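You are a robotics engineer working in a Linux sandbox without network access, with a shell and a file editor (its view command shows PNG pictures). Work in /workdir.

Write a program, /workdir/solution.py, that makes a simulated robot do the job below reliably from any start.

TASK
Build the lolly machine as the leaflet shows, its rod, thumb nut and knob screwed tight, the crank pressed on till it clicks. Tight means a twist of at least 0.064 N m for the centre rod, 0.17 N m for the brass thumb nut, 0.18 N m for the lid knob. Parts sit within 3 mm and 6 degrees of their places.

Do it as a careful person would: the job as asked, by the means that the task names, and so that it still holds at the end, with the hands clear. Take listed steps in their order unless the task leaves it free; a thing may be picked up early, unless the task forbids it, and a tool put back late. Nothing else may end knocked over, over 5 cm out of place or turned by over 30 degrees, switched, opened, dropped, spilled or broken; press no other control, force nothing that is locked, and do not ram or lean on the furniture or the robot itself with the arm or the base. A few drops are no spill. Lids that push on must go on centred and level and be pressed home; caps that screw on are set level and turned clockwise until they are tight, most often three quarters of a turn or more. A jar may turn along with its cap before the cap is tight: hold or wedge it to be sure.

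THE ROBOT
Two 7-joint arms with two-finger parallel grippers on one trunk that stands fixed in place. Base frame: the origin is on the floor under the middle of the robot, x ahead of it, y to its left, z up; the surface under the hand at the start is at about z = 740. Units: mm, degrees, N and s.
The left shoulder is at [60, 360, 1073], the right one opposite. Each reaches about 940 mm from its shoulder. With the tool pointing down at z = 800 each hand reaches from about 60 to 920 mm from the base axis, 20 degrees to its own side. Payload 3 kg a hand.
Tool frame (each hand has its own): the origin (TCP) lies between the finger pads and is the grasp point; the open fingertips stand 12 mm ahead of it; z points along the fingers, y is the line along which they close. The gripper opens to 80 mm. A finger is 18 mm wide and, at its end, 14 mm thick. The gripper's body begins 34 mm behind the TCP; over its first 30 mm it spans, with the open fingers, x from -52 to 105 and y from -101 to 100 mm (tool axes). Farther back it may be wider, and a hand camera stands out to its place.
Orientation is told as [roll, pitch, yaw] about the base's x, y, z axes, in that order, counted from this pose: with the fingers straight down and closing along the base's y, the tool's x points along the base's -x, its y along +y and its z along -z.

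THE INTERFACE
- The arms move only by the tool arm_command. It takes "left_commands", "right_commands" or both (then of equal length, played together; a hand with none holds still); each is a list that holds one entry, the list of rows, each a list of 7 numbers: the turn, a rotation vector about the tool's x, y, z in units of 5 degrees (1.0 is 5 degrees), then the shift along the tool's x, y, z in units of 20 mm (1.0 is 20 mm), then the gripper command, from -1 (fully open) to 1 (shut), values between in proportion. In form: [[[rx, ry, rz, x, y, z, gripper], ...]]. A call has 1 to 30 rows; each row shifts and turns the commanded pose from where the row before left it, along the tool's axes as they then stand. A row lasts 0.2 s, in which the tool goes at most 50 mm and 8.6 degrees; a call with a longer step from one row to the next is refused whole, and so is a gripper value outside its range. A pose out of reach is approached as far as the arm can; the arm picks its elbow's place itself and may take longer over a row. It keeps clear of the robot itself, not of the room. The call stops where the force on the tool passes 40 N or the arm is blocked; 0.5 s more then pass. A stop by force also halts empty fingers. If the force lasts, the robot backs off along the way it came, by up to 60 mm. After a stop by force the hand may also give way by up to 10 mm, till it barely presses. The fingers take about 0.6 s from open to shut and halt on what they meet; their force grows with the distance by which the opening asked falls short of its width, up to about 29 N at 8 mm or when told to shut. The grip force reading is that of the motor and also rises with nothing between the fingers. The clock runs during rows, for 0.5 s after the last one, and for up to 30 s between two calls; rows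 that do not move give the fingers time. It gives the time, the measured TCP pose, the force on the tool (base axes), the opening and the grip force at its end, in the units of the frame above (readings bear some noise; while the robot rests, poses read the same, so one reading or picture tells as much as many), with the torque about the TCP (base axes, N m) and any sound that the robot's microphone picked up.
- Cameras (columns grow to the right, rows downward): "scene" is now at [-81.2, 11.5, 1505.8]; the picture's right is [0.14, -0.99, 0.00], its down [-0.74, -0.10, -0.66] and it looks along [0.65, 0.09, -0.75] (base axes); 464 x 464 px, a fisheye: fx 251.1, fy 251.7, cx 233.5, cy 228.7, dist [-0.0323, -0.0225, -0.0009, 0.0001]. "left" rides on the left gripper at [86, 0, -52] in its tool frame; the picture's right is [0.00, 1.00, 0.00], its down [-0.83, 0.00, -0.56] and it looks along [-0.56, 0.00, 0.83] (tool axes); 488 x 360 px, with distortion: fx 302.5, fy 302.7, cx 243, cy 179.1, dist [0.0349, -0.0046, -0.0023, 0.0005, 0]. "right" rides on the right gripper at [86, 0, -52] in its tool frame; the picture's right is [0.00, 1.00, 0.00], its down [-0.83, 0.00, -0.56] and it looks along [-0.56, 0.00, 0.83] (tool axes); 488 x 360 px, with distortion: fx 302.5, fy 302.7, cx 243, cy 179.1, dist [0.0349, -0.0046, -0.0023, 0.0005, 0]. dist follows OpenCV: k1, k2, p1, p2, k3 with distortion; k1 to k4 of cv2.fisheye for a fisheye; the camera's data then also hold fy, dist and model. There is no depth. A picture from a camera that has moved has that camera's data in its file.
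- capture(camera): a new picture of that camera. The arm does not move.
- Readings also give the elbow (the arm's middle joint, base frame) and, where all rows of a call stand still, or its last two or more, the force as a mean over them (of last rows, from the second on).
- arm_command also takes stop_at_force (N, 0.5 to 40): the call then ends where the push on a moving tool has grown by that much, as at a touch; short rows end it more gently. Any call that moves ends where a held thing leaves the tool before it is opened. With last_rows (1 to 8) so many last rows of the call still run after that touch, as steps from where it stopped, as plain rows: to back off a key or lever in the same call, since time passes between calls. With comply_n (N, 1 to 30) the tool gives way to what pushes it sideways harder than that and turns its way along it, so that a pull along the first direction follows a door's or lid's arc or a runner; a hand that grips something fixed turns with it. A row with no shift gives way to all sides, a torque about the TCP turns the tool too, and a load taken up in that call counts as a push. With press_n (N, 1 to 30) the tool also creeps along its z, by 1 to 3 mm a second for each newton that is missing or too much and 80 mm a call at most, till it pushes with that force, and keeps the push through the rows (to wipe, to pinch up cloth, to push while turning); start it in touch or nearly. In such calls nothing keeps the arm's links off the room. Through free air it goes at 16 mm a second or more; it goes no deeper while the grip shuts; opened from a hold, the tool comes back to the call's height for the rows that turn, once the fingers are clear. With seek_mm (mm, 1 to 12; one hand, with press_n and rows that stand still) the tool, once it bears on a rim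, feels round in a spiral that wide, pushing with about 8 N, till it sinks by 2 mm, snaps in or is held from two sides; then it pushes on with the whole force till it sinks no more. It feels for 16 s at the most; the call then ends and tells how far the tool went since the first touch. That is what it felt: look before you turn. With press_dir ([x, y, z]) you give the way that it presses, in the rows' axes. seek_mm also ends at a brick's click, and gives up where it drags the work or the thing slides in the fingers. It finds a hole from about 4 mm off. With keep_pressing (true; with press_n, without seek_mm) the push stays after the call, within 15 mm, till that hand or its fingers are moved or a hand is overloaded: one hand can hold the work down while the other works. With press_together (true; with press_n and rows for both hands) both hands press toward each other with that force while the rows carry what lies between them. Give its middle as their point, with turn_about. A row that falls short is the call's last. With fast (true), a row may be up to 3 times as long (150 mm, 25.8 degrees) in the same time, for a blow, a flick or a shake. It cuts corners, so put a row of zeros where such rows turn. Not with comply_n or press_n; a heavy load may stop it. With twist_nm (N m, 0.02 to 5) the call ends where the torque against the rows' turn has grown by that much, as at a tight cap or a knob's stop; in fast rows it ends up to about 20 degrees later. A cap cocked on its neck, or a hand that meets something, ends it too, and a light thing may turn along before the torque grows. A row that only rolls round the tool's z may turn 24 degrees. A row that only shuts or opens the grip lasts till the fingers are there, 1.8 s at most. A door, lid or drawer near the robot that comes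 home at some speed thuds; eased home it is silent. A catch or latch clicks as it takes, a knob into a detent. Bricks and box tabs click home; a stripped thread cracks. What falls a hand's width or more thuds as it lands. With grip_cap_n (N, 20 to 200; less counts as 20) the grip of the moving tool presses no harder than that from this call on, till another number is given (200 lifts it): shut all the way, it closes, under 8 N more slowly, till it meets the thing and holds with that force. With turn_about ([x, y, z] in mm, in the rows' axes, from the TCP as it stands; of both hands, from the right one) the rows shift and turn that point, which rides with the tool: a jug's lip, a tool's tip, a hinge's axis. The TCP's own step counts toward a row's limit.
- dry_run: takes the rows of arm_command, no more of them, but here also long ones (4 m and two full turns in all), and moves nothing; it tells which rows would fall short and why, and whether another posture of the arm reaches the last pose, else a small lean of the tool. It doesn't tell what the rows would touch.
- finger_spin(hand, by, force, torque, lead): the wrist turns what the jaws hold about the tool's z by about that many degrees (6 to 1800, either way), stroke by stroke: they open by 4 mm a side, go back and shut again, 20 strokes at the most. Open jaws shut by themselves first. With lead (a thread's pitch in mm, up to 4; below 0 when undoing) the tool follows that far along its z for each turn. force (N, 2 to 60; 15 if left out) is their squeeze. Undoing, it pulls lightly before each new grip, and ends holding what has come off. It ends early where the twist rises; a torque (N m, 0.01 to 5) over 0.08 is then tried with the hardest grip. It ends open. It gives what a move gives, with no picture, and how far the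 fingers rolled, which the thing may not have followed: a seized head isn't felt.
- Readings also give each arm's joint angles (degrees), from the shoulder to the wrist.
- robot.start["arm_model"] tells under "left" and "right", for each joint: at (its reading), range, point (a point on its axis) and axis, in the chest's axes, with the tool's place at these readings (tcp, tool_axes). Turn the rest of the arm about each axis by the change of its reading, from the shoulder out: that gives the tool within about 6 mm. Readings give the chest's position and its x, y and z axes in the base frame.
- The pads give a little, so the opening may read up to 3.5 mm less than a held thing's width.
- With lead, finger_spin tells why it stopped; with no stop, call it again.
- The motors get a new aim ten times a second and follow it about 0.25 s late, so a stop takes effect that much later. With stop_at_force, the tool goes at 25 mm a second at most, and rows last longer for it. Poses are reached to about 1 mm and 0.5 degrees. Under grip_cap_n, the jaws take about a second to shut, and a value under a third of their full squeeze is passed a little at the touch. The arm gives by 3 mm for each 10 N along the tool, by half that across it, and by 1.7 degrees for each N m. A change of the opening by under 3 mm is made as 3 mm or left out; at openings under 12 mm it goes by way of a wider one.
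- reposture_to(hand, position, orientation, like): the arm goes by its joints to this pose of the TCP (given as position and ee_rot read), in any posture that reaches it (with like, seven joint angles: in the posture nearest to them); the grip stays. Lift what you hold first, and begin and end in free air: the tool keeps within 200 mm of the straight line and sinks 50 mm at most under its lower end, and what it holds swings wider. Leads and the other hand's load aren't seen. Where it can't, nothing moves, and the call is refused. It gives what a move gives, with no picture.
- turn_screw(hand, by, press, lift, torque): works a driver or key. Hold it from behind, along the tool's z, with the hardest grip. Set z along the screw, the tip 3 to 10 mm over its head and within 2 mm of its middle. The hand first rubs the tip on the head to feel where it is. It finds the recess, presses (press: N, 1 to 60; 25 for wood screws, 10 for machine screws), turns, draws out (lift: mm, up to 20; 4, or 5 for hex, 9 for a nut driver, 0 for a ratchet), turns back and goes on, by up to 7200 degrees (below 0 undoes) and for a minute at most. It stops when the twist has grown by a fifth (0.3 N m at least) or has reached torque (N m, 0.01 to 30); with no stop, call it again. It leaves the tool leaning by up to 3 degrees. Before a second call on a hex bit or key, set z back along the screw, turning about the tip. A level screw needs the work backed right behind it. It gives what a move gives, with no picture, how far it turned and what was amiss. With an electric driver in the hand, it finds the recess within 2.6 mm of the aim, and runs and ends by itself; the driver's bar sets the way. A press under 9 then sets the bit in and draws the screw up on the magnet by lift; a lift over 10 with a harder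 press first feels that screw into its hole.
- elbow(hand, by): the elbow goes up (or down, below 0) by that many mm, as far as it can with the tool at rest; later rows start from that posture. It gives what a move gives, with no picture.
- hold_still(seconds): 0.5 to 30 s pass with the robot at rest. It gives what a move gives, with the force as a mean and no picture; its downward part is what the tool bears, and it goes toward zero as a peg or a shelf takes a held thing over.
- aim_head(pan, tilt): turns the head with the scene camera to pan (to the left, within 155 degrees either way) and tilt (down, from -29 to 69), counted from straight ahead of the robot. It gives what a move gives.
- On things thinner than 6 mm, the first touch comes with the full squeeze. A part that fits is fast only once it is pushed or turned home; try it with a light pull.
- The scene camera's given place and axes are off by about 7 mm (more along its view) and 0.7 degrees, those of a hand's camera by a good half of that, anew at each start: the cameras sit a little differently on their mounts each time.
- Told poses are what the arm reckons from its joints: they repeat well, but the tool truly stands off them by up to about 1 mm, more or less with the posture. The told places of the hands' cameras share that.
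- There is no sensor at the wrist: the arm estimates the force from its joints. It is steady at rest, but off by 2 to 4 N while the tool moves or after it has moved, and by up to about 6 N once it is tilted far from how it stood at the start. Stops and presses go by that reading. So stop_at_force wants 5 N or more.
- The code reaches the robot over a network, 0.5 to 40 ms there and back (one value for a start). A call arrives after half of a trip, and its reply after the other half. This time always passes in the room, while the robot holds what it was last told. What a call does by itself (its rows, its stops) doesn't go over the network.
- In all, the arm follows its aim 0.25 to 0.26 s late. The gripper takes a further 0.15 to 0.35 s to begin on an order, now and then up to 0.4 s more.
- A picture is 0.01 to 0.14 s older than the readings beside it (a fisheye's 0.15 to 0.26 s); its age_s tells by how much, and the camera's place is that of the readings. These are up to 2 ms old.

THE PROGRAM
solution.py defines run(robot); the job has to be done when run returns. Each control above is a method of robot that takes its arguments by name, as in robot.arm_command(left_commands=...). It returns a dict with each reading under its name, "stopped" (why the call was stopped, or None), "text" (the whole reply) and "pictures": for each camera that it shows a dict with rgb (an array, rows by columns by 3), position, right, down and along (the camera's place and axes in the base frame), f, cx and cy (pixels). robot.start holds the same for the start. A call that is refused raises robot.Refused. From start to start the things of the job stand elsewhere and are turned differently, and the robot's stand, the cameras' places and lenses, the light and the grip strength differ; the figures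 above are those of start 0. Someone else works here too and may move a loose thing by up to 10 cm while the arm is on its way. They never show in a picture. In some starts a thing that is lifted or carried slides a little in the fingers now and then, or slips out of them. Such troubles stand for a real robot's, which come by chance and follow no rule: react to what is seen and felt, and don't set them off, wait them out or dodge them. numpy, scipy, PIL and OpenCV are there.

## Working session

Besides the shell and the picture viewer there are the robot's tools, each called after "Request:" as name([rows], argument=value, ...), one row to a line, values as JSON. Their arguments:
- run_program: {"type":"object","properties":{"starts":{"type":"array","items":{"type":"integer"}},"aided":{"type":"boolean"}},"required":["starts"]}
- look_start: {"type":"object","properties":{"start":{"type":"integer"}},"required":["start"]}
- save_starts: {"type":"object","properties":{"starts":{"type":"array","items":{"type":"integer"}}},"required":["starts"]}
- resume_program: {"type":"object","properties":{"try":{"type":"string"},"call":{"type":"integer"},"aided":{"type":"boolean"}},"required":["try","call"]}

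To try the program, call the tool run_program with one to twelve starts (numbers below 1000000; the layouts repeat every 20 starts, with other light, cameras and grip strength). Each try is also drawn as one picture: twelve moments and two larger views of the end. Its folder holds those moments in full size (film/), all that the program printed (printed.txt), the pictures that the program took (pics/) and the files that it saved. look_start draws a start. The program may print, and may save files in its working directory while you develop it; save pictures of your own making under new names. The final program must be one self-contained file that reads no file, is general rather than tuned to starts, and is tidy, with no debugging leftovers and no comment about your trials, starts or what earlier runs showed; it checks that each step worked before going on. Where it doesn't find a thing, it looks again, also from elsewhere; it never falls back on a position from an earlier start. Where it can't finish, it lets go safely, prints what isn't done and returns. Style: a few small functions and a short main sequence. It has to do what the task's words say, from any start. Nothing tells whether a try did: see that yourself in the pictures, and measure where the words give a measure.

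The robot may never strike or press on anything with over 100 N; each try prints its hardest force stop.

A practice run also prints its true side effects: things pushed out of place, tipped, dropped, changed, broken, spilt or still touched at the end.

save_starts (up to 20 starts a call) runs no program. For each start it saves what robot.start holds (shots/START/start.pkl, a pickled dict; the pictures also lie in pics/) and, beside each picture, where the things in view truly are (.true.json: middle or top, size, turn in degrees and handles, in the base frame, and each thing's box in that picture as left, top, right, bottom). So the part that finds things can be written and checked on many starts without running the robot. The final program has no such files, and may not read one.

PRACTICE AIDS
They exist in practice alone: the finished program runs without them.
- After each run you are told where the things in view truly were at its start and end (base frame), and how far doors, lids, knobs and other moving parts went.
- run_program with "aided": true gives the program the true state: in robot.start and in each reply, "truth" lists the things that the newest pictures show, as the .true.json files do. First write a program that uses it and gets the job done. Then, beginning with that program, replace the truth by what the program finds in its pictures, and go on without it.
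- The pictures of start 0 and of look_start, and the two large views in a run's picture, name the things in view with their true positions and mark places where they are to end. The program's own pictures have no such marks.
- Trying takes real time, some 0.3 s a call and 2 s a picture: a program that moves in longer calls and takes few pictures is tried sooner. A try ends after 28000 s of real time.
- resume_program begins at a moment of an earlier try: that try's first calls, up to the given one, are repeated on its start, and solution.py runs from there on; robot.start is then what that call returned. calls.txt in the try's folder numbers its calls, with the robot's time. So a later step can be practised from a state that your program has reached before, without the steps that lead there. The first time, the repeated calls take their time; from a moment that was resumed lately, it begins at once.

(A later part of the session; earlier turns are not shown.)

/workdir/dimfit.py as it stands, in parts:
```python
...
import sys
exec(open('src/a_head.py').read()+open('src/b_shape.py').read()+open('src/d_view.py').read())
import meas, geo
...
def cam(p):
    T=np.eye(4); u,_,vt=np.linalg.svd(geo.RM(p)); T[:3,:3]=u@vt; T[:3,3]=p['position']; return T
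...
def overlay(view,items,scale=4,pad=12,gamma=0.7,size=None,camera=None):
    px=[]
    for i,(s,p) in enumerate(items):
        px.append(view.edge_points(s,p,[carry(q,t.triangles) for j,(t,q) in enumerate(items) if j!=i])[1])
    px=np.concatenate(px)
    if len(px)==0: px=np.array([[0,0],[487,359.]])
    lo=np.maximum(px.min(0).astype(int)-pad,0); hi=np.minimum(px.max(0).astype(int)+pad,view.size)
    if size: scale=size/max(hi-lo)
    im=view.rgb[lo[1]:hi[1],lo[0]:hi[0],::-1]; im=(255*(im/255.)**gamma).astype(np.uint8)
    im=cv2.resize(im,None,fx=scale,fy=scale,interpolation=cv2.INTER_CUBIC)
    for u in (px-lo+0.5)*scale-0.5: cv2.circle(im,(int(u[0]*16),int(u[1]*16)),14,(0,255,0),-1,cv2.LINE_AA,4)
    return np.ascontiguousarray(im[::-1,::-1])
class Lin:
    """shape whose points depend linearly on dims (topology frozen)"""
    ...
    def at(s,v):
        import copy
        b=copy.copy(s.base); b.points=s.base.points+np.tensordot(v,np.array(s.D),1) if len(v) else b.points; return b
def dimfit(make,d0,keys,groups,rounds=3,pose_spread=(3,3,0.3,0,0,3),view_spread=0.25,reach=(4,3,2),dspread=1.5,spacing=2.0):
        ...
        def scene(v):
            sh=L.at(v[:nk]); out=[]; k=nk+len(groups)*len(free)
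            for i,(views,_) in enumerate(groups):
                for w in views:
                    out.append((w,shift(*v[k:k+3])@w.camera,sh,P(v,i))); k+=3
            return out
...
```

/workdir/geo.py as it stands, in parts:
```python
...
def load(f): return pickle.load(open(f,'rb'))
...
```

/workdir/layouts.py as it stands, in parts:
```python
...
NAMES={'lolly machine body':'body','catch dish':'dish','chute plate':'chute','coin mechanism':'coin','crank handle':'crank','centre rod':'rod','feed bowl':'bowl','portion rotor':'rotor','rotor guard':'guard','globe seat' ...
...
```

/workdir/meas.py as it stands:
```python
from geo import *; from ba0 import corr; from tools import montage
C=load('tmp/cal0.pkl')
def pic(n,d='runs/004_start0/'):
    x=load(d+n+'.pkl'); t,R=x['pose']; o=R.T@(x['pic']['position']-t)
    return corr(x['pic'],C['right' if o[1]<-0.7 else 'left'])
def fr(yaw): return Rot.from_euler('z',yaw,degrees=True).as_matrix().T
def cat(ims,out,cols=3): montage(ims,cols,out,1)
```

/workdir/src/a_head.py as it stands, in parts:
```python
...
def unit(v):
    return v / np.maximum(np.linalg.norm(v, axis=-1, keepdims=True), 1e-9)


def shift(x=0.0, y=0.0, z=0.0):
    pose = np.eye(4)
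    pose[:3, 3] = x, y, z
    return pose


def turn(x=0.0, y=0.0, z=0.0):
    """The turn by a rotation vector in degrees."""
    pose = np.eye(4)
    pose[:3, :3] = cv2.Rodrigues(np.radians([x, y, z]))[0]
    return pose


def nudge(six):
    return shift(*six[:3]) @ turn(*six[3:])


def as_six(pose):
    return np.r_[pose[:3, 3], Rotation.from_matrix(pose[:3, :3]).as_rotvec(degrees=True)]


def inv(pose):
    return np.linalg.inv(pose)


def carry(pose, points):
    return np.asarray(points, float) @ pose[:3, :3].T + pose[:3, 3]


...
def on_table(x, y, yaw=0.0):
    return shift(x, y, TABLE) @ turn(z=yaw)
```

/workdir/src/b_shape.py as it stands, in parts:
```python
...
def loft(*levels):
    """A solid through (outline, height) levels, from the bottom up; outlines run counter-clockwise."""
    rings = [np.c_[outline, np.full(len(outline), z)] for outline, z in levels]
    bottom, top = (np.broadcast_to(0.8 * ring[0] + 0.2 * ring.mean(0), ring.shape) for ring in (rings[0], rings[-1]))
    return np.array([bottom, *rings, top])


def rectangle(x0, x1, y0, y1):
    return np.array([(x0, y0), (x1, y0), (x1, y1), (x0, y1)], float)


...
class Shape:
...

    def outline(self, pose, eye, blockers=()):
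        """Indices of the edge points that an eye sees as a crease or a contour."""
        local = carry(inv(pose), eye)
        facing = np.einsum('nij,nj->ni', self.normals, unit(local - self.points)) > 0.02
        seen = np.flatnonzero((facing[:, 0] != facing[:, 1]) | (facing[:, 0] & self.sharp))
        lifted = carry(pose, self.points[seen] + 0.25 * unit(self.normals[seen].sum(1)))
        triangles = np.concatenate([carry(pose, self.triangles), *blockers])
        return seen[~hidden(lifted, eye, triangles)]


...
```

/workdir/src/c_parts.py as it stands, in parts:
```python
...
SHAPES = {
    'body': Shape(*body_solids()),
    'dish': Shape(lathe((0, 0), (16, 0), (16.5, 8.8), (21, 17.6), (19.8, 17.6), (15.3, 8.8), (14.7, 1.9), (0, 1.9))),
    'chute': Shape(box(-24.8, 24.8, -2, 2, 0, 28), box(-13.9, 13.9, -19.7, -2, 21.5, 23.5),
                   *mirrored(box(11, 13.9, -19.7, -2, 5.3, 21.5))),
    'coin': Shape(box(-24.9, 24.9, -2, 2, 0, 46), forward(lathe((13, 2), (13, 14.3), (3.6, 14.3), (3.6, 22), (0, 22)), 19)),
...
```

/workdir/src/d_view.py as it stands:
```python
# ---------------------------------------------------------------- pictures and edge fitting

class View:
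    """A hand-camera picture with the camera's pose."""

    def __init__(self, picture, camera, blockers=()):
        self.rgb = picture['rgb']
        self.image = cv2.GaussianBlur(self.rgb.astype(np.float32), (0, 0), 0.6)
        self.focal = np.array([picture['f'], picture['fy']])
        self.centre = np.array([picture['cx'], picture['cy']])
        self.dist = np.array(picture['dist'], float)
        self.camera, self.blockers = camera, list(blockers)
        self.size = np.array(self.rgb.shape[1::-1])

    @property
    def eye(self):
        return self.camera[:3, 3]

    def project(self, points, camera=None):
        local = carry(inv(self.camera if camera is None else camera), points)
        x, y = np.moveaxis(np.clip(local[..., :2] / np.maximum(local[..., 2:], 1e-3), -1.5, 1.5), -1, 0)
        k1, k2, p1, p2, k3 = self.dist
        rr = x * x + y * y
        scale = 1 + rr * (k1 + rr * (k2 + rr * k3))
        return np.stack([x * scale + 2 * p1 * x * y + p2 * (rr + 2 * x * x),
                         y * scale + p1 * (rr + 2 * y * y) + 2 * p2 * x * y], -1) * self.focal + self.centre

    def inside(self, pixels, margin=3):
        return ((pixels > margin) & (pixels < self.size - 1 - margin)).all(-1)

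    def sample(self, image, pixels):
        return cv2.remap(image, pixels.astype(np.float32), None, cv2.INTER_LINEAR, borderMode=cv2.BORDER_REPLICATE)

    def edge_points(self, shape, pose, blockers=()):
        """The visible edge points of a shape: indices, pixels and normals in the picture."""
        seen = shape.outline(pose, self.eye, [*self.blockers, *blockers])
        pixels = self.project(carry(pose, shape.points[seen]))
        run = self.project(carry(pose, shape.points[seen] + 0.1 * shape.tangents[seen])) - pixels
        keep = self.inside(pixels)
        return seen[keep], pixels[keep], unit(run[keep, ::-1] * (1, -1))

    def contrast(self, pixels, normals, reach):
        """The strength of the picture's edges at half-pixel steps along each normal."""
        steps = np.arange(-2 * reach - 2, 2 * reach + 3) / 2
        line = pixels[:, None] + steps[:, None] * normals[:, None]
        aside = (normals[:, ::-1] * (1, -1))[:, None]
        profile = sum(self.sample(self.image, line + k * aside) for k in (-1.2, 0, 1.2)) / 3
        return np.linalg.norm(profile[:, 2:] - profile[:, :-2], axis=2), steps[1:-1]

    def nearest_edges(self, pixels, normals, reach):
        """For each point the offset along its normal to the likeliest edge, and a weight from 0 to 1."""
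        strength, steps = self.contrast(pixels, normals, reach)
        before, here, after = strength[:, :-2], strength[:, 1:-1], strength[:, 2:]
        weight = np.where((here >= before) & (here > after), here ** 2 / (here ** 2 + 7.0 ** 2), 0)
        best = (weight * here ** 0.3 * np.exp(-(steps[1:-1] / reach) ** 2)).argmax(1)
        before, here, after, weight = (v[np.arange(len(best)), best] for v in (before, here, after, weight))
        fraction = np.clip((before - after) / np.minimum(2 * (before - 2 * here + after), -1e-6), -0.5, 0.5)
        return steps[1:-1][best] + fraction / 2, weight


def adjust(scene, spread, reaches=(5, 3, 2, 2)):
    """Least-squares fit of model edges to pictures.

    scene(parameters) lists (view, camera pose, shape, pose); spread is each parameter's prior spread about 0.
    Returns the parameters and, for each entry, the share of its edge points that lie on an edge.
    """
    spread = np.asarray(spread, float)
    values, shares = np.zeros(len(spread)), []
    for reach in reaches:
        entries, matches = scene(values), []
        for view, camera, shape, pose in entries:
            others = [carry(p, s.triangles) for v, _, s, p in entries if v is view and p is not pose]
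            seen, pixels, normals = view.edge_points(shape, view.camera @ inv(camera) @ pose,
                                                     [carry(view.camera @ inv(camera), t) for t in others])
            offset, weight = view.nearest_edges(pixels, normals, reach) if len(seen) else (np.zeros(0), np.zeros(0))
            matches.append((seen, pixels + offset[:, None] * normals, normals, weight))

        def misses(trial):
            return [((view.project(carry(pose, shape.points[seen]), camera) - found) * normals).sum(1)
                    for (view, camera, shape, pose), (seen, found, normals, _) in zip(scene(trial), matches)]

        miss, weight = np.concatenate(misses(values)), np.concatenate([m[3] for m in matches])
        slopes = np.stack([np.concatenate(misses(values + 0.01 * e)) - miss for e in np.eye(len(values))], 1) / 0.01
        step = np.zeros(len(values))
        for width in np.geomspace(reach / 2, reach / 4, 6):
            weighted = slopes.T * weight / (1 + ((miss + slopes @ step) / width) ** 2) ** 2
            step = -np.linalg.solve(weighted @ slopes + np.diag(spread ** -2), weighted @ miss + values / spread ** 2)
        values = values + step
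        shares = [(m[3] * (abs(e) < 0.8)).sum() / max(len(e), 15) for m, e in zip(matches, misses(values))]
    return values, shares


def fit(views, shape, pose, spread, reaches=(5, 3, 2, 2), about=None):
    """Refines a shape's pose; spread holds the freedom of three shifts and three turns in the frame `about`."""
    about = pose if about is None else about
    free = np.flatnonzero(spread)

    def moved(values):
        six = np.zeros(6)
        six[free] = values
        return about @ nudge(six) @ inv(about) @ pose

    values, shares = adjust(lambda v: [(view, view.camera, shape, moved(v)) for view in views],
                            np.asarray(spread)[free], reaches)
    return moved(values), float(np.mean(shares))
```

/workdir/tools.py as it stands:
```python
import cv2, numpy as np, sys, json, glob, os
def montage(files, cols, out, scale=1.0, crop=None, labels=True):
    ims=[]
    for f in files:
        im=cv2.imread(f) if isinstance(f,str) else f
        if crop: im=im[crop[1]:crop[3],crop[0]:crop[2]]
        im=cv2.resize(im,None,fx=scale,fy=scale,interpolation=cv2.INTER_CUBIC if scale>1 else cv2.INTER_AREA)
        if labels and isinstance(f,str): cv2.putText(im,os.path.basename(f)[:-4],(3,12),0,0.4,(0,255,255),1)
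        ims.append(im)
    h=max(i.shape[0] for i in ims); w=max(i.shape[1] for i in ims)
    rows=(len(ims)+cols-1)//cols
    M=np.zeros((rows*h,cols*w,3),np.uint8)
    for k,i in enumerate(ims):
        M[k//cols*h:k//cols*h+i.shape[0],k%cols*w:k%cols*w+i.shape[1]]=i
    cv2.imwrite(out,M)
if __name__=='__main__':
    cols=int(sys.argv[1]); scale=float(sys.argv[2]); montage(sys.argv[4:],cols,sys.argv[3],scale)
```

View /workdir/tmp/m.png

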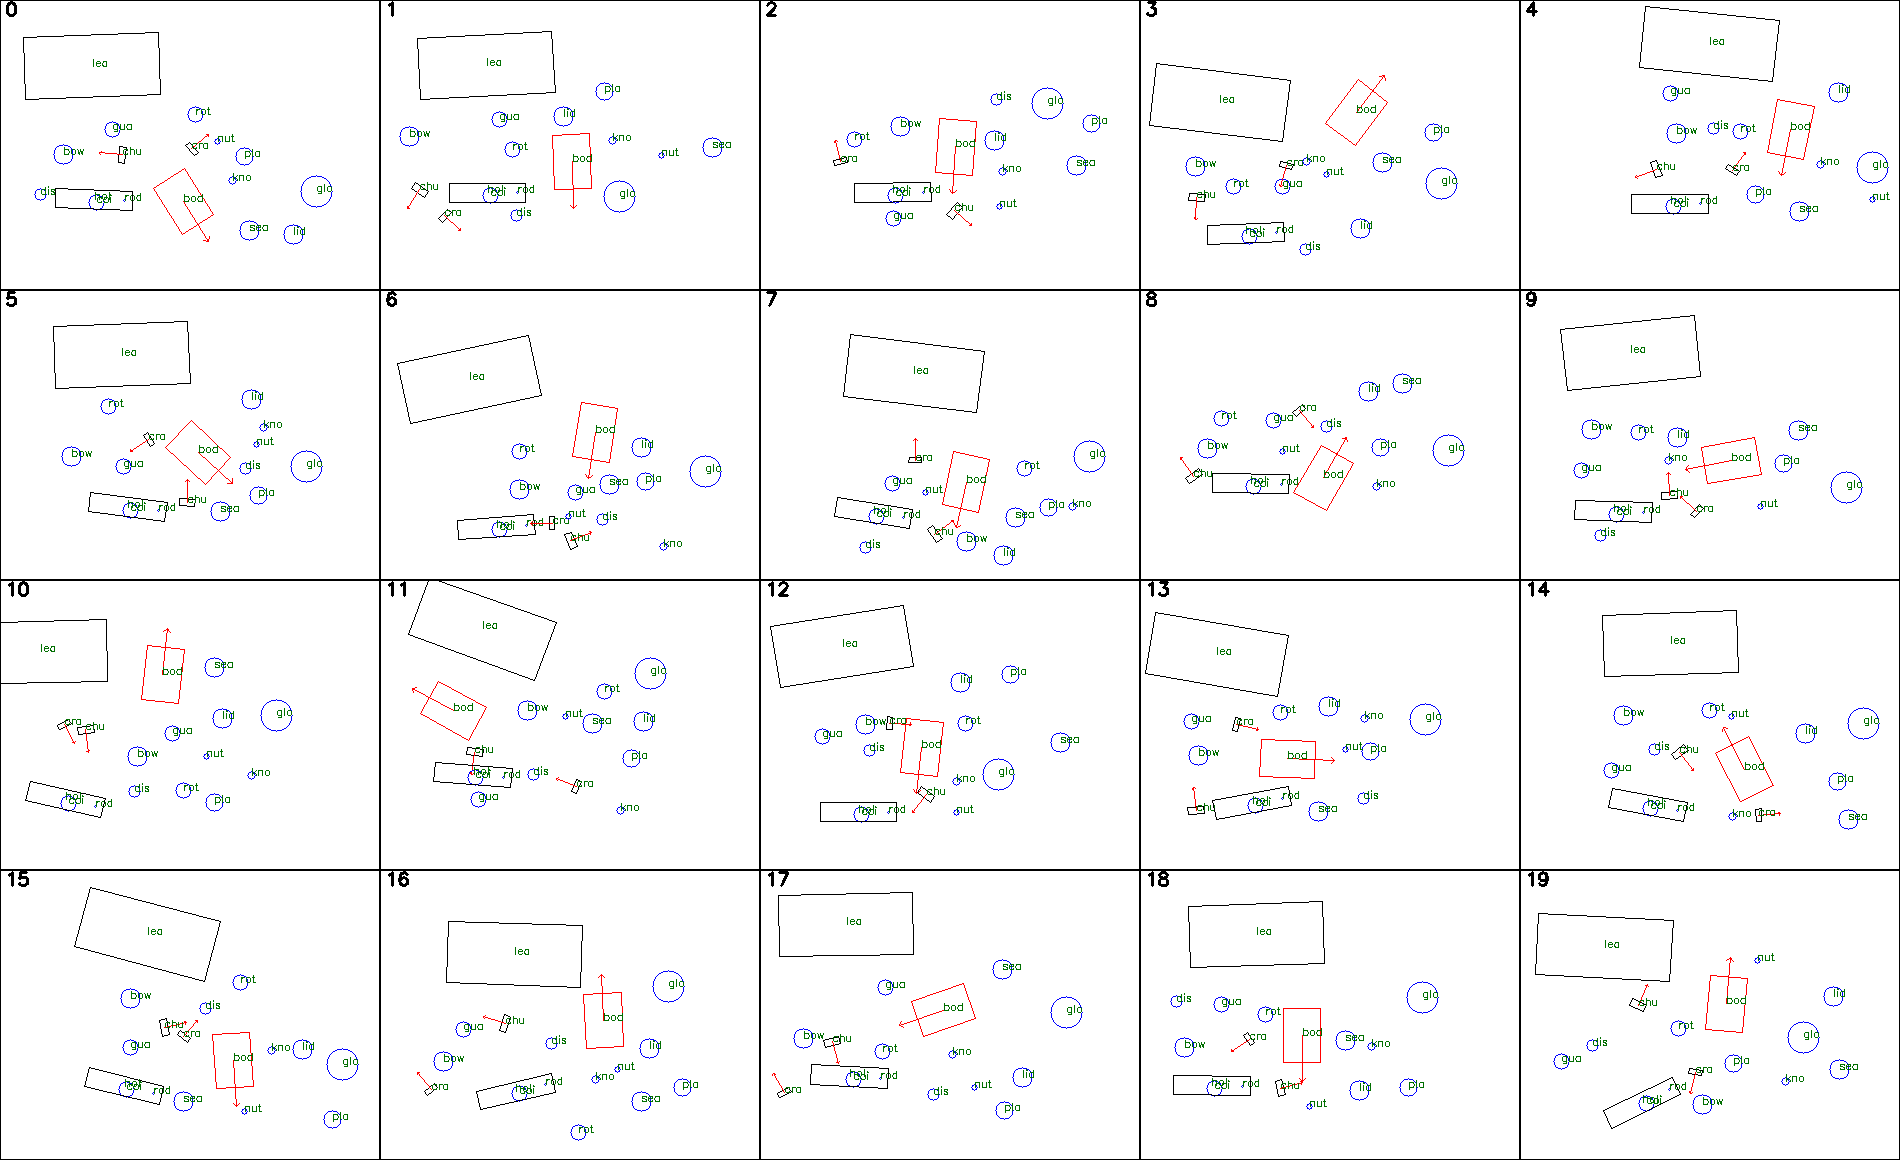

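View /workdir/tmp/m1.png

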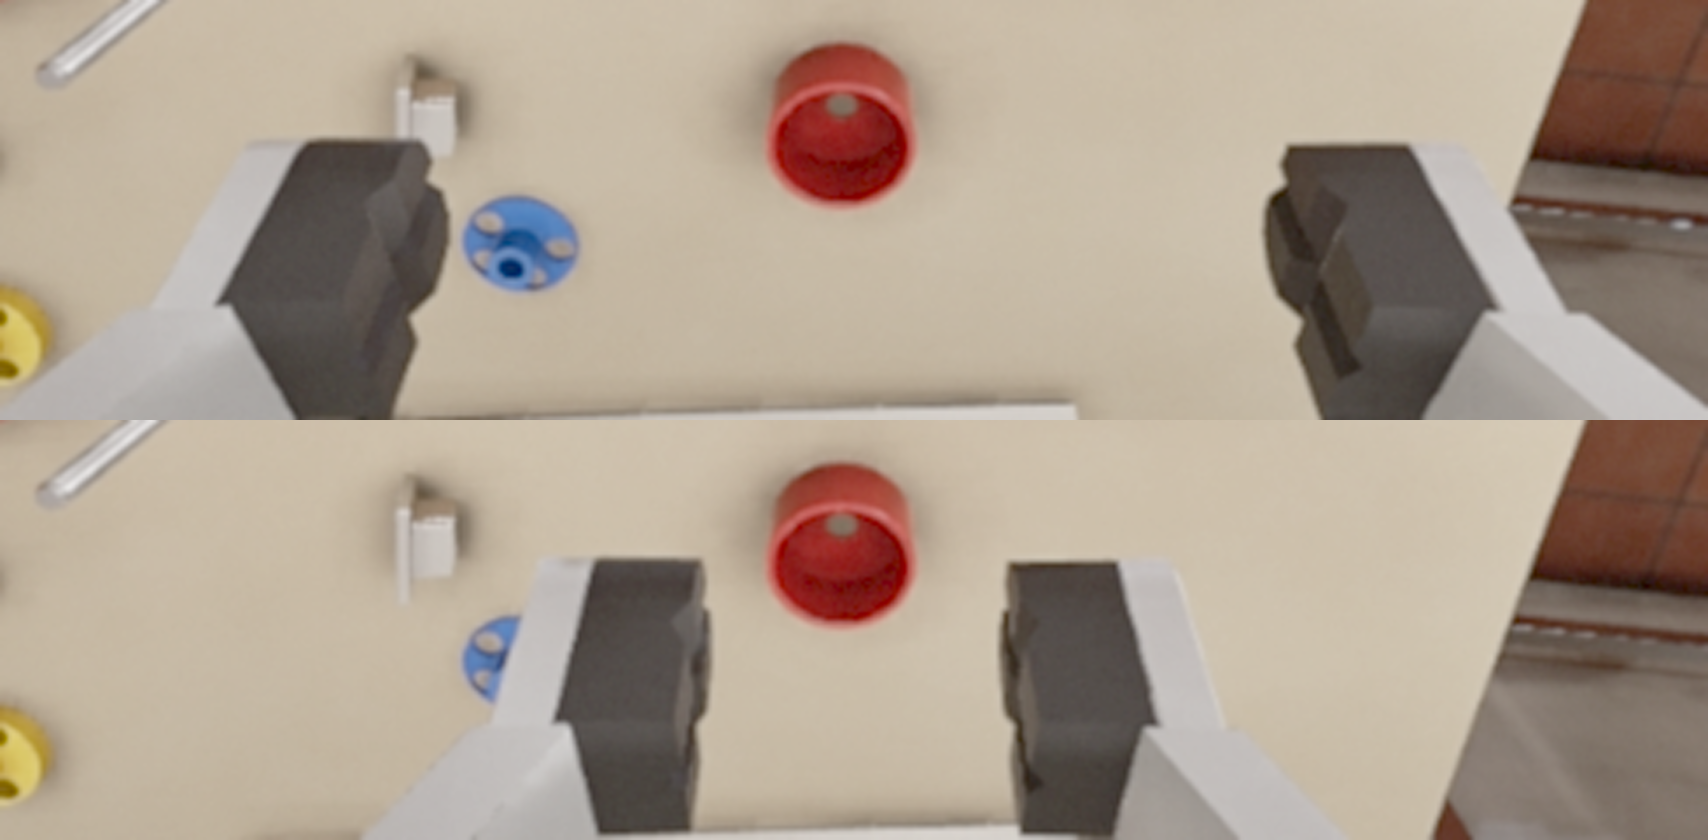

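```bash
cd /workdir && python3 - <<'E'
s=open('src/d_view.py').read()
a=s.index('def adjust('); b=s.index('def fit(')
head='''# ---------------------------------------------------------------- pictures and edge fitting

class View:
    """A hand-camera picture with the camera's pose and the triangles that may hide things in it."""

    def __init__(self, picture, camera, blockers=()):
        self.rgb = picture['rgb']
        self.image = cv2.GaussianBlur(self.rgb.astype(np.float32), (0, 0), 0.6)
        self.focal = np.array([picture['f'], picture['fy']])
        self.centre = np.array([picture['cx'], picture['cy']])
        self.dist = np.array(picture['dist'], float)
        self.camera, self.blockers = camera, list(blockers)
        self.size = np.array(self.rgb.shape[1::-1])

    def lens(self, local):
        """Pixels of points that are given in the camera's frame."""
        x, y = np.moveaxis(np.clip(local[..., :2] / np.maximum(local[..., 2:], 1e-3), -1.5, 1.5), -1, 0)
        k1, k2, p1, p2, k3 = self.dist
        rr = x * x + y * y
        scale = 1 + rr * (k1 + rr * (k2 + rr * k3))
        return np.stack([x * scale + 2 * p1 * x * y + p2 * (rr + 2 * x * x),
                         y * scale + p1 * (rr + 2 * y * y) + 2 * p2 * x * y], -1) * self.focal + self.centre

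    def project(self, points):
        return self.lens(carry(inv(self.camera), points))

    def inside(self, pixels, margin=3):
        return ((pixels > margin) & (pixels < self.size - 1 - margin)).all(-1)

    def sample(self, image, pixels):
        return cv2.remap(image, pixels.astype(np.float32), None, cv2.INTER_LINEAR, borderMode=cv2.BORDER_REPLICATE)

    def edge_points(self, shape, pose, blockers=()):
        """The visible edge points of a shape, with their pixels and normals; all poses are in the camera's frame."""
        seen = shape.outline(pose)
        seen = seen[self.inside(self.lens(carry(pose, shape.points[seen])))]
        seen = seen[~hidden(carry(pose, shape.lifted[seen]), [(shape, pose), *blockers])]
        pixels = self.lens(carry(pose, shape.points[seen]))
        run = self.lens(carry(pose, shape.points[seen] + 0.1 * shape.tangents[seen])) - pixels
        return shape.points[seen], pixels, unit(run[:, ::-1] * (1, -1))

'''
mid=s[s.index('    def contrast('):a]
adj='''def adjust(scene, spread, reaches=(5, 3, 2, 2)):
    """Least-squares fit of model edges to pictures.

    scene(parameters) lists (view, shape, pose in the camera's frame); spread is each parameter's prior spread
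    about 0. Returns the parameters and, for each entry, the share of its edge points that lie on an edge.
    """
    spread = np.asarray(spread, float)
    values = np.zeros(len(spread))
    for reach in reaches:
        entries = scene(values)
        poses = np.array([[pose for _, _, pose in scene(values + 0.01 * e)] for e in np.eye(len(values))])
        parts = []
        for k, (view, shape, pose) in enumerate(entries):
            blockers = [(s, inv(view.camera) @ p) for s, p in view.blockers]
            blockers += [(s, p) for v, s, p in entries if v is view and p is not pose]
            points, pixels, normals = view.edge_points(shape, pose, blockers)
            local = carry(pose, points)
            gain = np.stack([((view.lens(local + 0.01 * e) - pixels) * normals).sum(1) for e in np.eye(3)], 1)
            lever = gain[:, :, None] * np.c_[points, np.ones(len(points))][:, None]
            slopes = lever.reshape(-1, 12) @ (poses[:, k] - pose)[:, :3].reshape(-1, 12).T * 1e4
            parts.append((*view.nearest_edges(pixels, normals, reach), slopes))
        offset, weight, slopes = map(np.concatenate, zip(*parts))
        step = np.zeros(len(values))
        for width in np.geomspace(reach / 2, reach / 4, 6):
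            weighted = slopes.T * weight / (1 + ((slopes @ step - offset) / width) ** 2) ** 2
            step = np.linalg.solve(weighted @ slopes + np.diag(spread ** -2), weighted @ offset - values / spread ** 2)
        values = values + step
    return values, [(w * (abs(s @ step - o) < 0.8)).sum() / max(len(o), 15) for o, w, s in parts]


'''
tail=s[b:].replace("(view, view.camera, shape, moved(v))","(view, shape, inv(view.camera) @ moved(v))")
mid=mid.replace('''weight from 0 to 1."""
''','''weight from 0 to 1."""
        if not len(pixels):
            return np.zeros(0), np.zeros(0)
''')
open('src/d_view.py','w').write(head+mid+adj+tail)
s=open('src/b_shape.py').read()
a=s.index('    def outline(')
s=s[:a].rstrip()+'''
        self.lifted = self.points + 0.25 * unit(self.normals.sum(1))
        self.middle = (self.points.min(0) + self.points.max(0)) / 2
        self.radius = np.linalg.norm(self.points - self.middle, axis=1).max()

    def outline(self, pose):
        """Indices of the edge points that show as a crease or a contour from the origin."""
        facing = np.einsum('nij,nj->ni', self.normals, unit(inv(pose)[:3, 3] - self.points)) > 0.02
        return np.flatnonzero((facing[:, 0] != facing[:, 1]) | (facing[:, 0] & self.sharp))


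def hidden(points, blockers):
    """Which points lie behind one of the (shape, pose) blockers, seen from the origin."""
    result, directions = np.zeros(len(points), bool), unit(points)
    for shape, pose in blockers:
        near = ~result & (np.linalg.norm(np.cross(directions, carry(pose, shape.middle)), axis=1) < shape.radius + 1)
        if near.any():
            a, b, c = np.moveaxis(carry(pose, shape.triangles), 1, 0).astype(np.float32)
            normal = np.cross(b - a, c - a)
            depth = (normal * a).sum(1)
            a, b, c, normal, depth = (v[depth < 0] for v in (a, b, c, normal, depth))
            rays = points[near].astype(np.float32)
            covered = rays @ normal.T < depth
            for p, q in ((a, b), (b, c), (c, a)):
                covered &= rays @ np.cross(p, q).T <= 0
            result[near] = covered.any(1)
    return result


'''
open('src/b_shape.py','w').write(s)
s=open('dimfit.py').read()
s=s.replace("view.edge_points(s,p,[carry(q,t.triangles) for j,(t,q) in enumerate(items) if j!=i])[1]","view.edge_points(s,inv(view.camera)@p,[(t,inv(view.camera)@q) for j,(t,q) in enumerate(list(items)+view.blockers) if j!=i])[1]")
s=s.replace("out.append((w,shift(*v[k:k+3])@w.camera,sh,P(v,i)))","out.append((w,sh,inv(shift(*v[k:k+3])@w.camera)@P(v,i)))")
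s=s.replace("if len(v) else b.points; return b","if len(v) else b.points; b.lifted=b.points+0.25*unit(b.normals.sum(1)); return b")
s=s.replace("open('src/d_view.py').read())","open('src/c_parts.py').read()+open('src/d_view.py').read())")
s+='''
from layouts import NAMES
import pickle,glob,time
DOWN=np.diag([-1.,1,-1,1])
def true_pose(t):
    n=NAMES[t['name']]; c=t['centre']; b=shift(*c)@turn(z=t['yaw'])
    if n=='body': return on_table(*c[:2],t['yaw'])@shift(0,27)
    if n=='chute': return shift(*c[:2],751.7)@turn(z=t['yaw'])@turn(x=16)@shift(0,9,-14)
    if n=='coin': return shift(*c[:2],770.5)@turn(z=t['yaw'])@turn(x=t['tilt']-90)@shift(0,10,-23)
    if n=='crank': return b@turn(x=14)@shift(0,11,0)
    if n=='rod': return shift(*c[:2],746)
    return on_table(*c[:2],t['yaw'])
def survey(k): return pickle.load(open(glob.glob('/workdir/runs/00[789]_start%d/survey.pkl'%(k+20))[0],'rb'))
'''
open('dimfit.py','w').write(s)
E
cat > tmp/c1.py <<'E'
from dimfit import *
out={}
for k in range(20):
  S=survey(k)
  for h in('left','right'):
    t0=time.time()
    D=[d for d in S['data'][:8] if d['hand']==h]
    Vs=[View(d['pic'],cam(d['pic'])) for d in D]
    P={}; E=[]
    for d,v in zip(D,Vs):
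        for t in d['truth']:
            n=NAMES[t['name']]
            if n in('body','bowl','rotor','guard','seat','lid','knob','nut','plate'):
                P[n]=true_pose(t); px=v.project(np.array(t['centre']))
                if v.inside(px,10) and (px[1]<255 or 150<px[0]<340): E.append((v,n))
    names=sorted({n for _,n in E}); sp=[]
    def scene(x):
        m=inv(nudge(x[:6])); Q={n:P[n]@nudge([x[6+3*i],x[7+3*i],0,0,0,x[8+3*i]]) for i,n in enumerate(names)}
        return [(v,SHAPES[n],m@inv(v.camera)@Q[n]) for v,n in E]
    x,sh=adjust(scene,[3,3,3,.4,.4,.4]+[.05,.05,.05]*len(names),(14,10,6,3,2,2))
    print(k,h,len(E),x[:6],'rms',x[6:].reshape(-1,3)[:,:2].std().round(2),'share',np.mean(sh).round(2),np.min(sh).round(2),round(time.time()-t0,1))
    out[k,h]=x[:6]
pickle.dump(out,open('tmp/mounts.pkl','wb'))
a=np.array(list(out.values())); print(a.mean(0),a.std(0))
E
python3 - < tmp/c1.py
```

```text
0 left 13 [ 0.04 -3.03 -0.03  0.23 -0.13 -0.07] rms 0.01 share 0.75 0.57 0.2
0 right 17 [-0.73  0.47 -0.12  0.08  0.15 -0.06] rms 0.02 share 0.82 0.54 0.2
1 left 12 [-1.27 -2.67  0.97 -0.39  0.08  0.35] rms 0.01 share 0.63 0.44 0.2
1 right 14 [-3.64 -3.24  5.2   0.36  0.01 -0.03] rms 0.01 share 0.78 0.56 0.2
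2 left 13 [-0.2  -1.21  4.78  0.31  0.27  0.21] rms 0.01 share 0.71 0.57 0.2
2 right 20 [ 2.15 -1.22 -9.06 -0.63 -0.07  0.28] rms 0.02 share 0.7 0.48 0.3
3 left 20 [-2.02 -3.94 -3.87 -0.03 -0.11 -0.19] rms 0.02 share 0.82 0.61 0.3
3 right 13 [-4.46  1.02  6.44 -0.19  0.18 -0.6 ] rms 0.02 share 0.73 0.53 0.2
4 left 8 [ 5.94 -0.66  4.92  0.08  0.06 -0.11] rms 0.01 share 0.65 0.45 0.1
4 right 21 [ 0.55 -0.37  5.7  -0.27  0.21 -0.33] rms 0.02 share 0.77 0.59 0.4
5 left 15 [-2.81  1.79  1.68 -0.16  0.39 -0.06] rms 0.03 share 0.74 0.51 0.2
5 right 16 [3.06 1.12 4.39 0.01 0.3  0.23] rms 0.02 share 0.64 0.48 0.3
6 left 10 [-4.26 -0.67 -0.17 -0.34  0.44 -0.51] rms 0.02 share 0.7 0.55 0.2
6 right 18 [ 4.09 -0.56  0.05  0.32  0.17  0.05] rms 0.01 share 0.61 0.36 0.3
7 left 9 [-1.2  -4.14 -6.48 -0.22 -0.35  0.15] rms 0.02 share 0.8 0.65 0.2
7 right 17 [ 0.37  0.15  1.03 -0.41 -0.41  0.34] rms 0.01 share 0.72 0.52 0.3
8 left 17 [ 4.86  0.98 -1.26 -0.48  0.09  0.48] rms 0.02 share 0.76 0.59 0.3
8 right 15 [ 3.07 -0.35 -2.89  0.43  0.32 -0.4 ] rms 0.02 share 0.78 0.54 0.3
9 left 19 [ 1.64 -2.51 -6.08 -0.07  0.61  0.35] rms 0.01 share 0.65 0.45 0.3
9 right 15 [-1.21  5.07 -0.51  0.06  0.42  0.19] rms 0.03 share 0.78 0.57 0.3
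10 left 13 [-0.56 -3.12 -4.01  0.35 -0.25  0.05] rms 0.02 share 0.81 0.7 0.2
10 right 14 [ 5.08 -0.29  3.68 -0.3   0.04  0.15] rms 0.01 share 0.64 0.43 0.2
11 left 14 [-0.44 -2.82 10.42 -0.08 -0.11 -0.09] rms 0.02 share 0.7 0.55 0.3
11 right 17 [ 1.31 -1.32  6.14  0.28  0.25  0.15] rms 0.02 share 0.86 0.58 0.2
12 left 14 [-2.01  0.16 -4.95 -0.22  0.61 -0.43] rms 0.02 share 0.76 0.62 0.3
12 right 11 [ 3.35 -1.    3.77 -0.07 -0.41 -0.08] rms 0.01 share 0.71 0.53 0.2
13 left 21 [-1.36 -4.81  2.22  0.02  0.05 -0.28] rms 0.03 share 0.77 0.52 0.4
13 right 14 [ 6.77 -3.86 -1.54 -0.05  0.08 -0.17] rms 0.01 share 0.83 0.58 0.2
14 left 14 [ 3.16 -2.08  0.01  0.06 -0.04  0.07] rms 0.02 share 0.79 0.69 0.2
14 right 14 [ 1.21 -2.52 -9.81 -0.14  0.46  0.52] rms 0.01 share 0.75 0.5 0.3
15 left 10 [-3.77  1.16  8.   -0.71  0.3   0.4 ] rms 0.02 share 0.73 0.58 0.2
15 right 20 [ 1.63  0.14  4.14  0.   -0.01  0.19] rms 0.01 share 0.76 0.57 0.3
16 left 11 [-0.09 -1.4  -0.85 -0.14  0.21 -0.16] rms 0.02 share 0.76 0.63 0.2
16 right 15 [ 1.9  -1.64 -2.65  0.12  0.03  0.1 ] rms 0.01 share 0.71 0.55 0.2
17 left 16 [ 0.45 -1.2  -7.74  0.03  0.   -0.03] rms 0.02 share 0.74 0.53 0.3
17 right 11 [ 4.36  2.45 -3.22  0.01  0.11 -0.05] rms 0.01 share 0.72 0.52 0.2
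18 left 17 [ 0.13 -3.3  -3.23 -0.08  0.42 -0.35] rms 0.02 share 0.66 0.44 0.3
18 right 11 [ 6.26  3.94  5.59 -0.75  0.57  0.14] rms 0.02 share 0.76 0.55 0.2
19 left 9 [ 3.29  1.08 -1.1   0.13 -0.23  0.23] rms 0.03 share 0.79 0.56 0.2
19 right 16 [ 2.43  3.2   3.68  0.01  0.1  -0.28] rms 0.01 share 0.74 0.5 0.3
[ 0.93 -0.78  0.33 -0.07  0.12  0.01] [2.89 2.23 4.71 0.28 0.26 0.27]
```

```bash
cd /workdir && cat > tmp/c2.py <<'E'
from dimfit import *
Mo=pickle.load(open('tmp/mounts.pkl','rb'))
def finger(z0,z1,x0,x1,t0,t1,w0,w1):
    return [loft((rectangle(-x0,x0,0,t0),z0),(rectangle(-x1,x1,0,t1),z1)),loft((rectangle(-x0,x0,t0,w0),z0),(rectangle(-x1,x1,t1,w1),z1))]
d0=dict(z0=-5.4,z1=12.1,x0=8.75,x1=8.75,t0=10.5,t1=10,w0=15,w1=14.5)
keys=list(d0); L=Lin(finger,d0,keys,1.0)
# coarse per-camera shift
R=[];ims=[]
for k in range(20):
  S=survey(k)
  for h in('left','right'):
    D=[d for d in S['data'] if d['hand']==h]
    mt=np.mean([inv(d['tool'])@cam(d['pic']) for d in D],0)
    u,_,vt=np.linalg.svd(mt[:3,:3]); mt[:3,:3]=u@vt
    if k<2: print(h,as_six(mt),[d['width'] for d in D])
    mt=mt@nudge(Mo[k,h])
    Vs=[(View(d['pic'],mt),d['width']) for d in D]
    def scene(x): return [(v,L.base,inv(mt)@shift(*x)@turn(z=a)@shift(y=w/2)) for v,w in Vs for a in(0,180)]
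    x,sh=adjust(scene,[2,2,2],(10,6,4,3,2))
    R.append((k,h,mt,Vs,x)); print(k,h,x,np.mean(sh).round(2))
    if k<2:
        for v,w in Vs[-2:]: ims.append(overlay(v,[(L.base,shift(*x)@turn(z=a)@shift(y=w/2)) for a in(0,180)],3.5,gamma=.5))
X=np.array([r[-1] for r in R]); print(X.mean(0),X.std(0))
montage(ims[:4],1,'tmp/m.png')
E
python3 - < tmp/c2.py
```

```text
left [ 85.46   0.01 -53.28 -26.79 -26.84  86.99] [80.0, 80.0, 80.0, 80.0, 28.3]
0 left [-1.73  0.24  2.09] 0.28
right [ 86.23  -1.36 -52.3  -26.8  -26.84  86.98] [80.0, 80.0, 80.0, 80.0, 28.5]
0 right [-1.24  1.09  1.34] 0.3
left [ 85.5    0.09 -53.16 -26.86 -26.75  87.13] [80.0, 80.0, 80.0, 80.0, 28.3]
1 left [-0.31 -0.71  1.35] 0.28
right [ 86.31  -1.4  -52.23 -26.88 -26.78  87.13] [80.0, 80.0, 80.0, 80.0, 27.8]
1 right [-0.96  0.02 -0.71] 0.37
2 left [-0.94  0.63 -0.92] 0.31
2 right [-1.11  0.9   2.06] 0.3
3 left [-0.76 -0.23  0.56] 0.29
3 right [-1.06  0.77  1.37] 0.28
4 left [-1.24  0.17  0.09] 0.22
4 right [-1.64 -0.93  0.36] 0.28
5 left [-1.09 -0.65  0.94] 0.24
5 right [-1.29 -0.48  0.45] 0.23
6 left [-0.42 -1.43  0.21] 0.28
6 right [-1.69  0.37  1.61] 0.26
7 left [-0.94  1.11  1.37] 0.31
7 right [-1.17  0.21  1.81] 0.28
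8 left [-0.8  -0.07  1.54] 0.28
8 right [-0.47  0.15  0.4 ] 0.29
9 left [-0.9  -1.27  1.74] 0.29
9 right [-0.72 -0.81  1.76] 0.3
10 left [-1.96  0.69  0.5 ] 0.26
10 right [2.01 0.7  1.83] 0.15
11 left [-1.4   0.31 -0.89] 0.32
11 right [-1.28  0.33  0.45] 0.28
12 left [-1.2   0.03  1.57] 0.31
12 right [-0.65  1.4  -0.14] 0.24
13 left [-0.24  0.75 -0.5 ] 0.31
13 right [-1.17  0.18  2.03] 0.3
14 left [-1.98 -0.04  1.1 ] 0.33
14 right [-1.53  0.21  1.92] 0.29
15 left [-1.5   0.08  1.21] 0.29
15 right [-1.12  0.53  1.25] 0.3
16 left [-0.56  0.78  1.34] 0.29
16 right [-1.77  0.76  1.52] 0.28
17 left [-1.34  0.2   0.42] 0.25
17 right [-1.87 -0.25  0.97] 0.24
18 left [-1.05  0.81  1.31] 0.21
18 right [-0.66  1.64  0.03] 0.29
19 left [-0.39  0.67  0.53] 0.26
19 right [-1.2   0.77  1.1 ] 0.29
[-1.03  0.24  0.92] [0.66 0.68 0.82]
```

View /workdir/tmp/m.png

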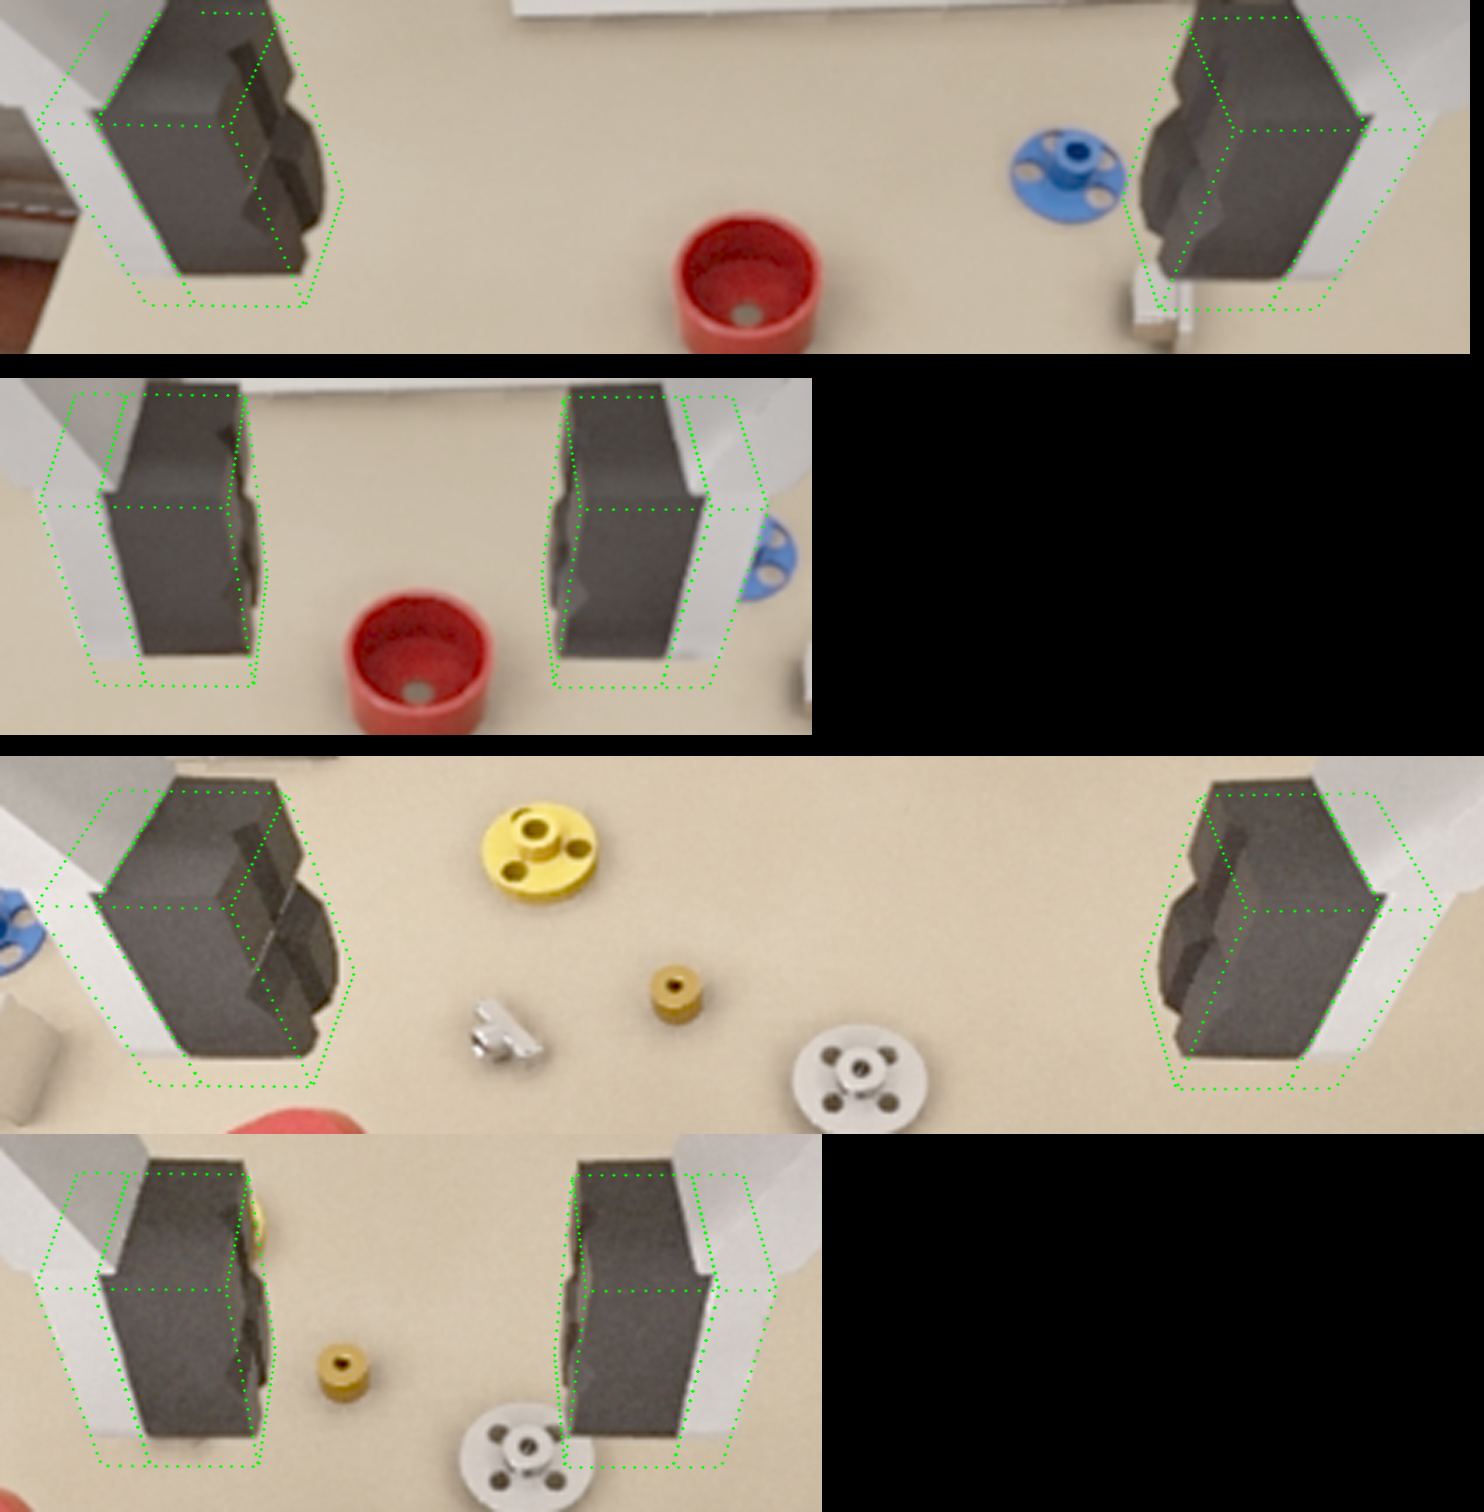

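```bash
cd /workdir && cat > tmp/c2.py <<'E'
from dimfit import *
Mo=pickle.load(open('tmp/mounts.pkl','rb'))
def finger(z0,z1,xn,xf,t0,t1,tf):
    return [loft((np.array([(-xf,0),(xn,0),(xn,t0),(-xf,tf)]),z0),(np.array([(-xf,0),(xn,0),(xn,t1),(-xf,t1)]),z1))]
d0=dict(z0=-5.4,z1=10,xn=8.2,xf=9,t0=10.5,t1=9.8,tf=10)
keys=list(d0); L=Lin(finger,d0,keys,1.0)
p=L.base.points; bad=(p[:,1]<1.5)|((p[:,0]>8)&(p[:,2]<-5.3)&(p[:,1]<10.4)); L.base.normals[bad]=0
R=[];ims=[]
for k in range(20):
  S=survey(k)
  for h in('left','right'):
    D=[d for d in S['data'] if d['hand']==h]
    mt=np.mean([inv(d['tool'])@cam(d['pic']) for d in D],0)
    u,_,vt=np.linalg.svd(mt[:3,:3]); mt[:3,:3]=u@vt
    mt=mt@nudge(Mo[k,h])
    R.append((k,h,mt,[(View(d['pic'],mt),d['width']) for d in D[-2:]]))
nk=len(keys)
def scene(x):
    sh=L.at(x[:nk]); return [(v,sh,inv(mt)@shift(*x[nk+3*i:nk+3*i+3])@turn(z=a)@shift(y=w/2)) for i,(_,_,mt,Vs) in enumerate(R) for v,w in Vs for a in(0,180)]
# own GN with shape derivatives
x=np.zeros(nk+3*len(R))
for reach in (10,6,4,3,2,2,2):
    A=[];b=[];W=[]
    for j,(v,sh,pose) in enumerate(scene(x)):
        seen=sh.outline(pose); pts,px,n=v.edge_points(sh,pose)
        idx=[seen[np.argmin(abs(sh.points[seen]-q).sum(1))] for q in pts]
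        o,w=v.nearest_edges(px,n,reach); loc=carry(pose,pts)
        g=np.stack([((v.lens(loc+0.01*e)-px)*n).sum(1) for e in np.eye(3)],1)*100
        J=np.zeros((len(o),len(x)))
        for q in range(nk): J[:,q]=(g*(L.D[q][idx]@pose[:3,:3].T)).sum(1)
        i=j//4; J[:,nk+3*i:nk+3*i+3]=g@inv(R[i][2])[:3,:3]
        A.append(J);b.append(o);W.append(w)
    A,b,W=map(np.concatenate,(A,b,W)); sp=np.r_[[2]*nk,[0.6]*(3*len(R))]; st=np.zeros(len(x))
    for wd in np.geomspace(reach/2,reach/4,6):
        T=A.T*W/(1+((A@st-b)/wd)**2)**2; st=np.linalg.solve(T@A+np.diag(sp**-2),T@b-x/sp**2)
    x+=st; print(reach,np.median(abs(A@st-b)).round(2),{k:round(float(d0[k]+v),2) for k,v in zip(keys,x)})
X=x[nk:].reshape(-1,3); print(X.mean(0),X.std(0)); print(X[::2].mean(0),X[1::2].mean(0)); print((X@R[0][2][:3,:3]).std(0))
E_=scene(x)
for j in (0,2,4,6): v=E_[j][0]; ims.append(overlay(v,[(e[1],v.camera@e[2]) for e in E_[j:j+1]],3,gamma=.5))
montage(ims,4,'tmp/m.png')
E
python3 - < tmp/c2.py
```

```text
10 0.61 {'z0': -5.58, 'z1': 8.71, 'xn': 9.47, 'xf': 9.29, 't0': 8.59, 't1': 9.17, 'tf': 8.59}
6 0.53 {'z0': -5.68, 'z1': 8.44, 'xn': 9.43, 'xf': 9.38, 't0': 8.43, 't1': 9.04, 'tf': 8.41}
4 0.44 {'z0': -5.81, 'z1': 8.36, 'xn': 9.34, 'xf': 9.31, 't0': 8.31, 't1': 9.03, 'tf': 8.28}
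3 0.41 {'z0': -5.87, 'z1': 8.38, 'xn': 9.27, 'xf': 9.24, 't0': 8.24, 't1': 9.07, 'tf': 8.21}
2 0.39 {'z0': -5.87, 'z1': 8.56, 'xn': 9.18, 'xf': 9.13, 't0': 8.21, 't1': 9.2, 'tf': 8.19}
2 0.37 {'z0': -5.9, 'z1': 8.7, 'xn': 9.06, 'xf': 9.01, 't0': 8.19, 't1': 9.3, 'tf': 8.16}
2 0.32 {'z0': -5.95, 'z1': 8.92, 'xn': 8.87, 'xf': 8.82, 't0': 8.14, 't1': 9.46, 'tf': 8.12}
[ 0.78  0.29 -0.  ] [0.41 0.79 0.59]
[0.85 0.1  0.02] [ 0.72  0.47 -0.03]
[0.79 0.49 0.52]
```

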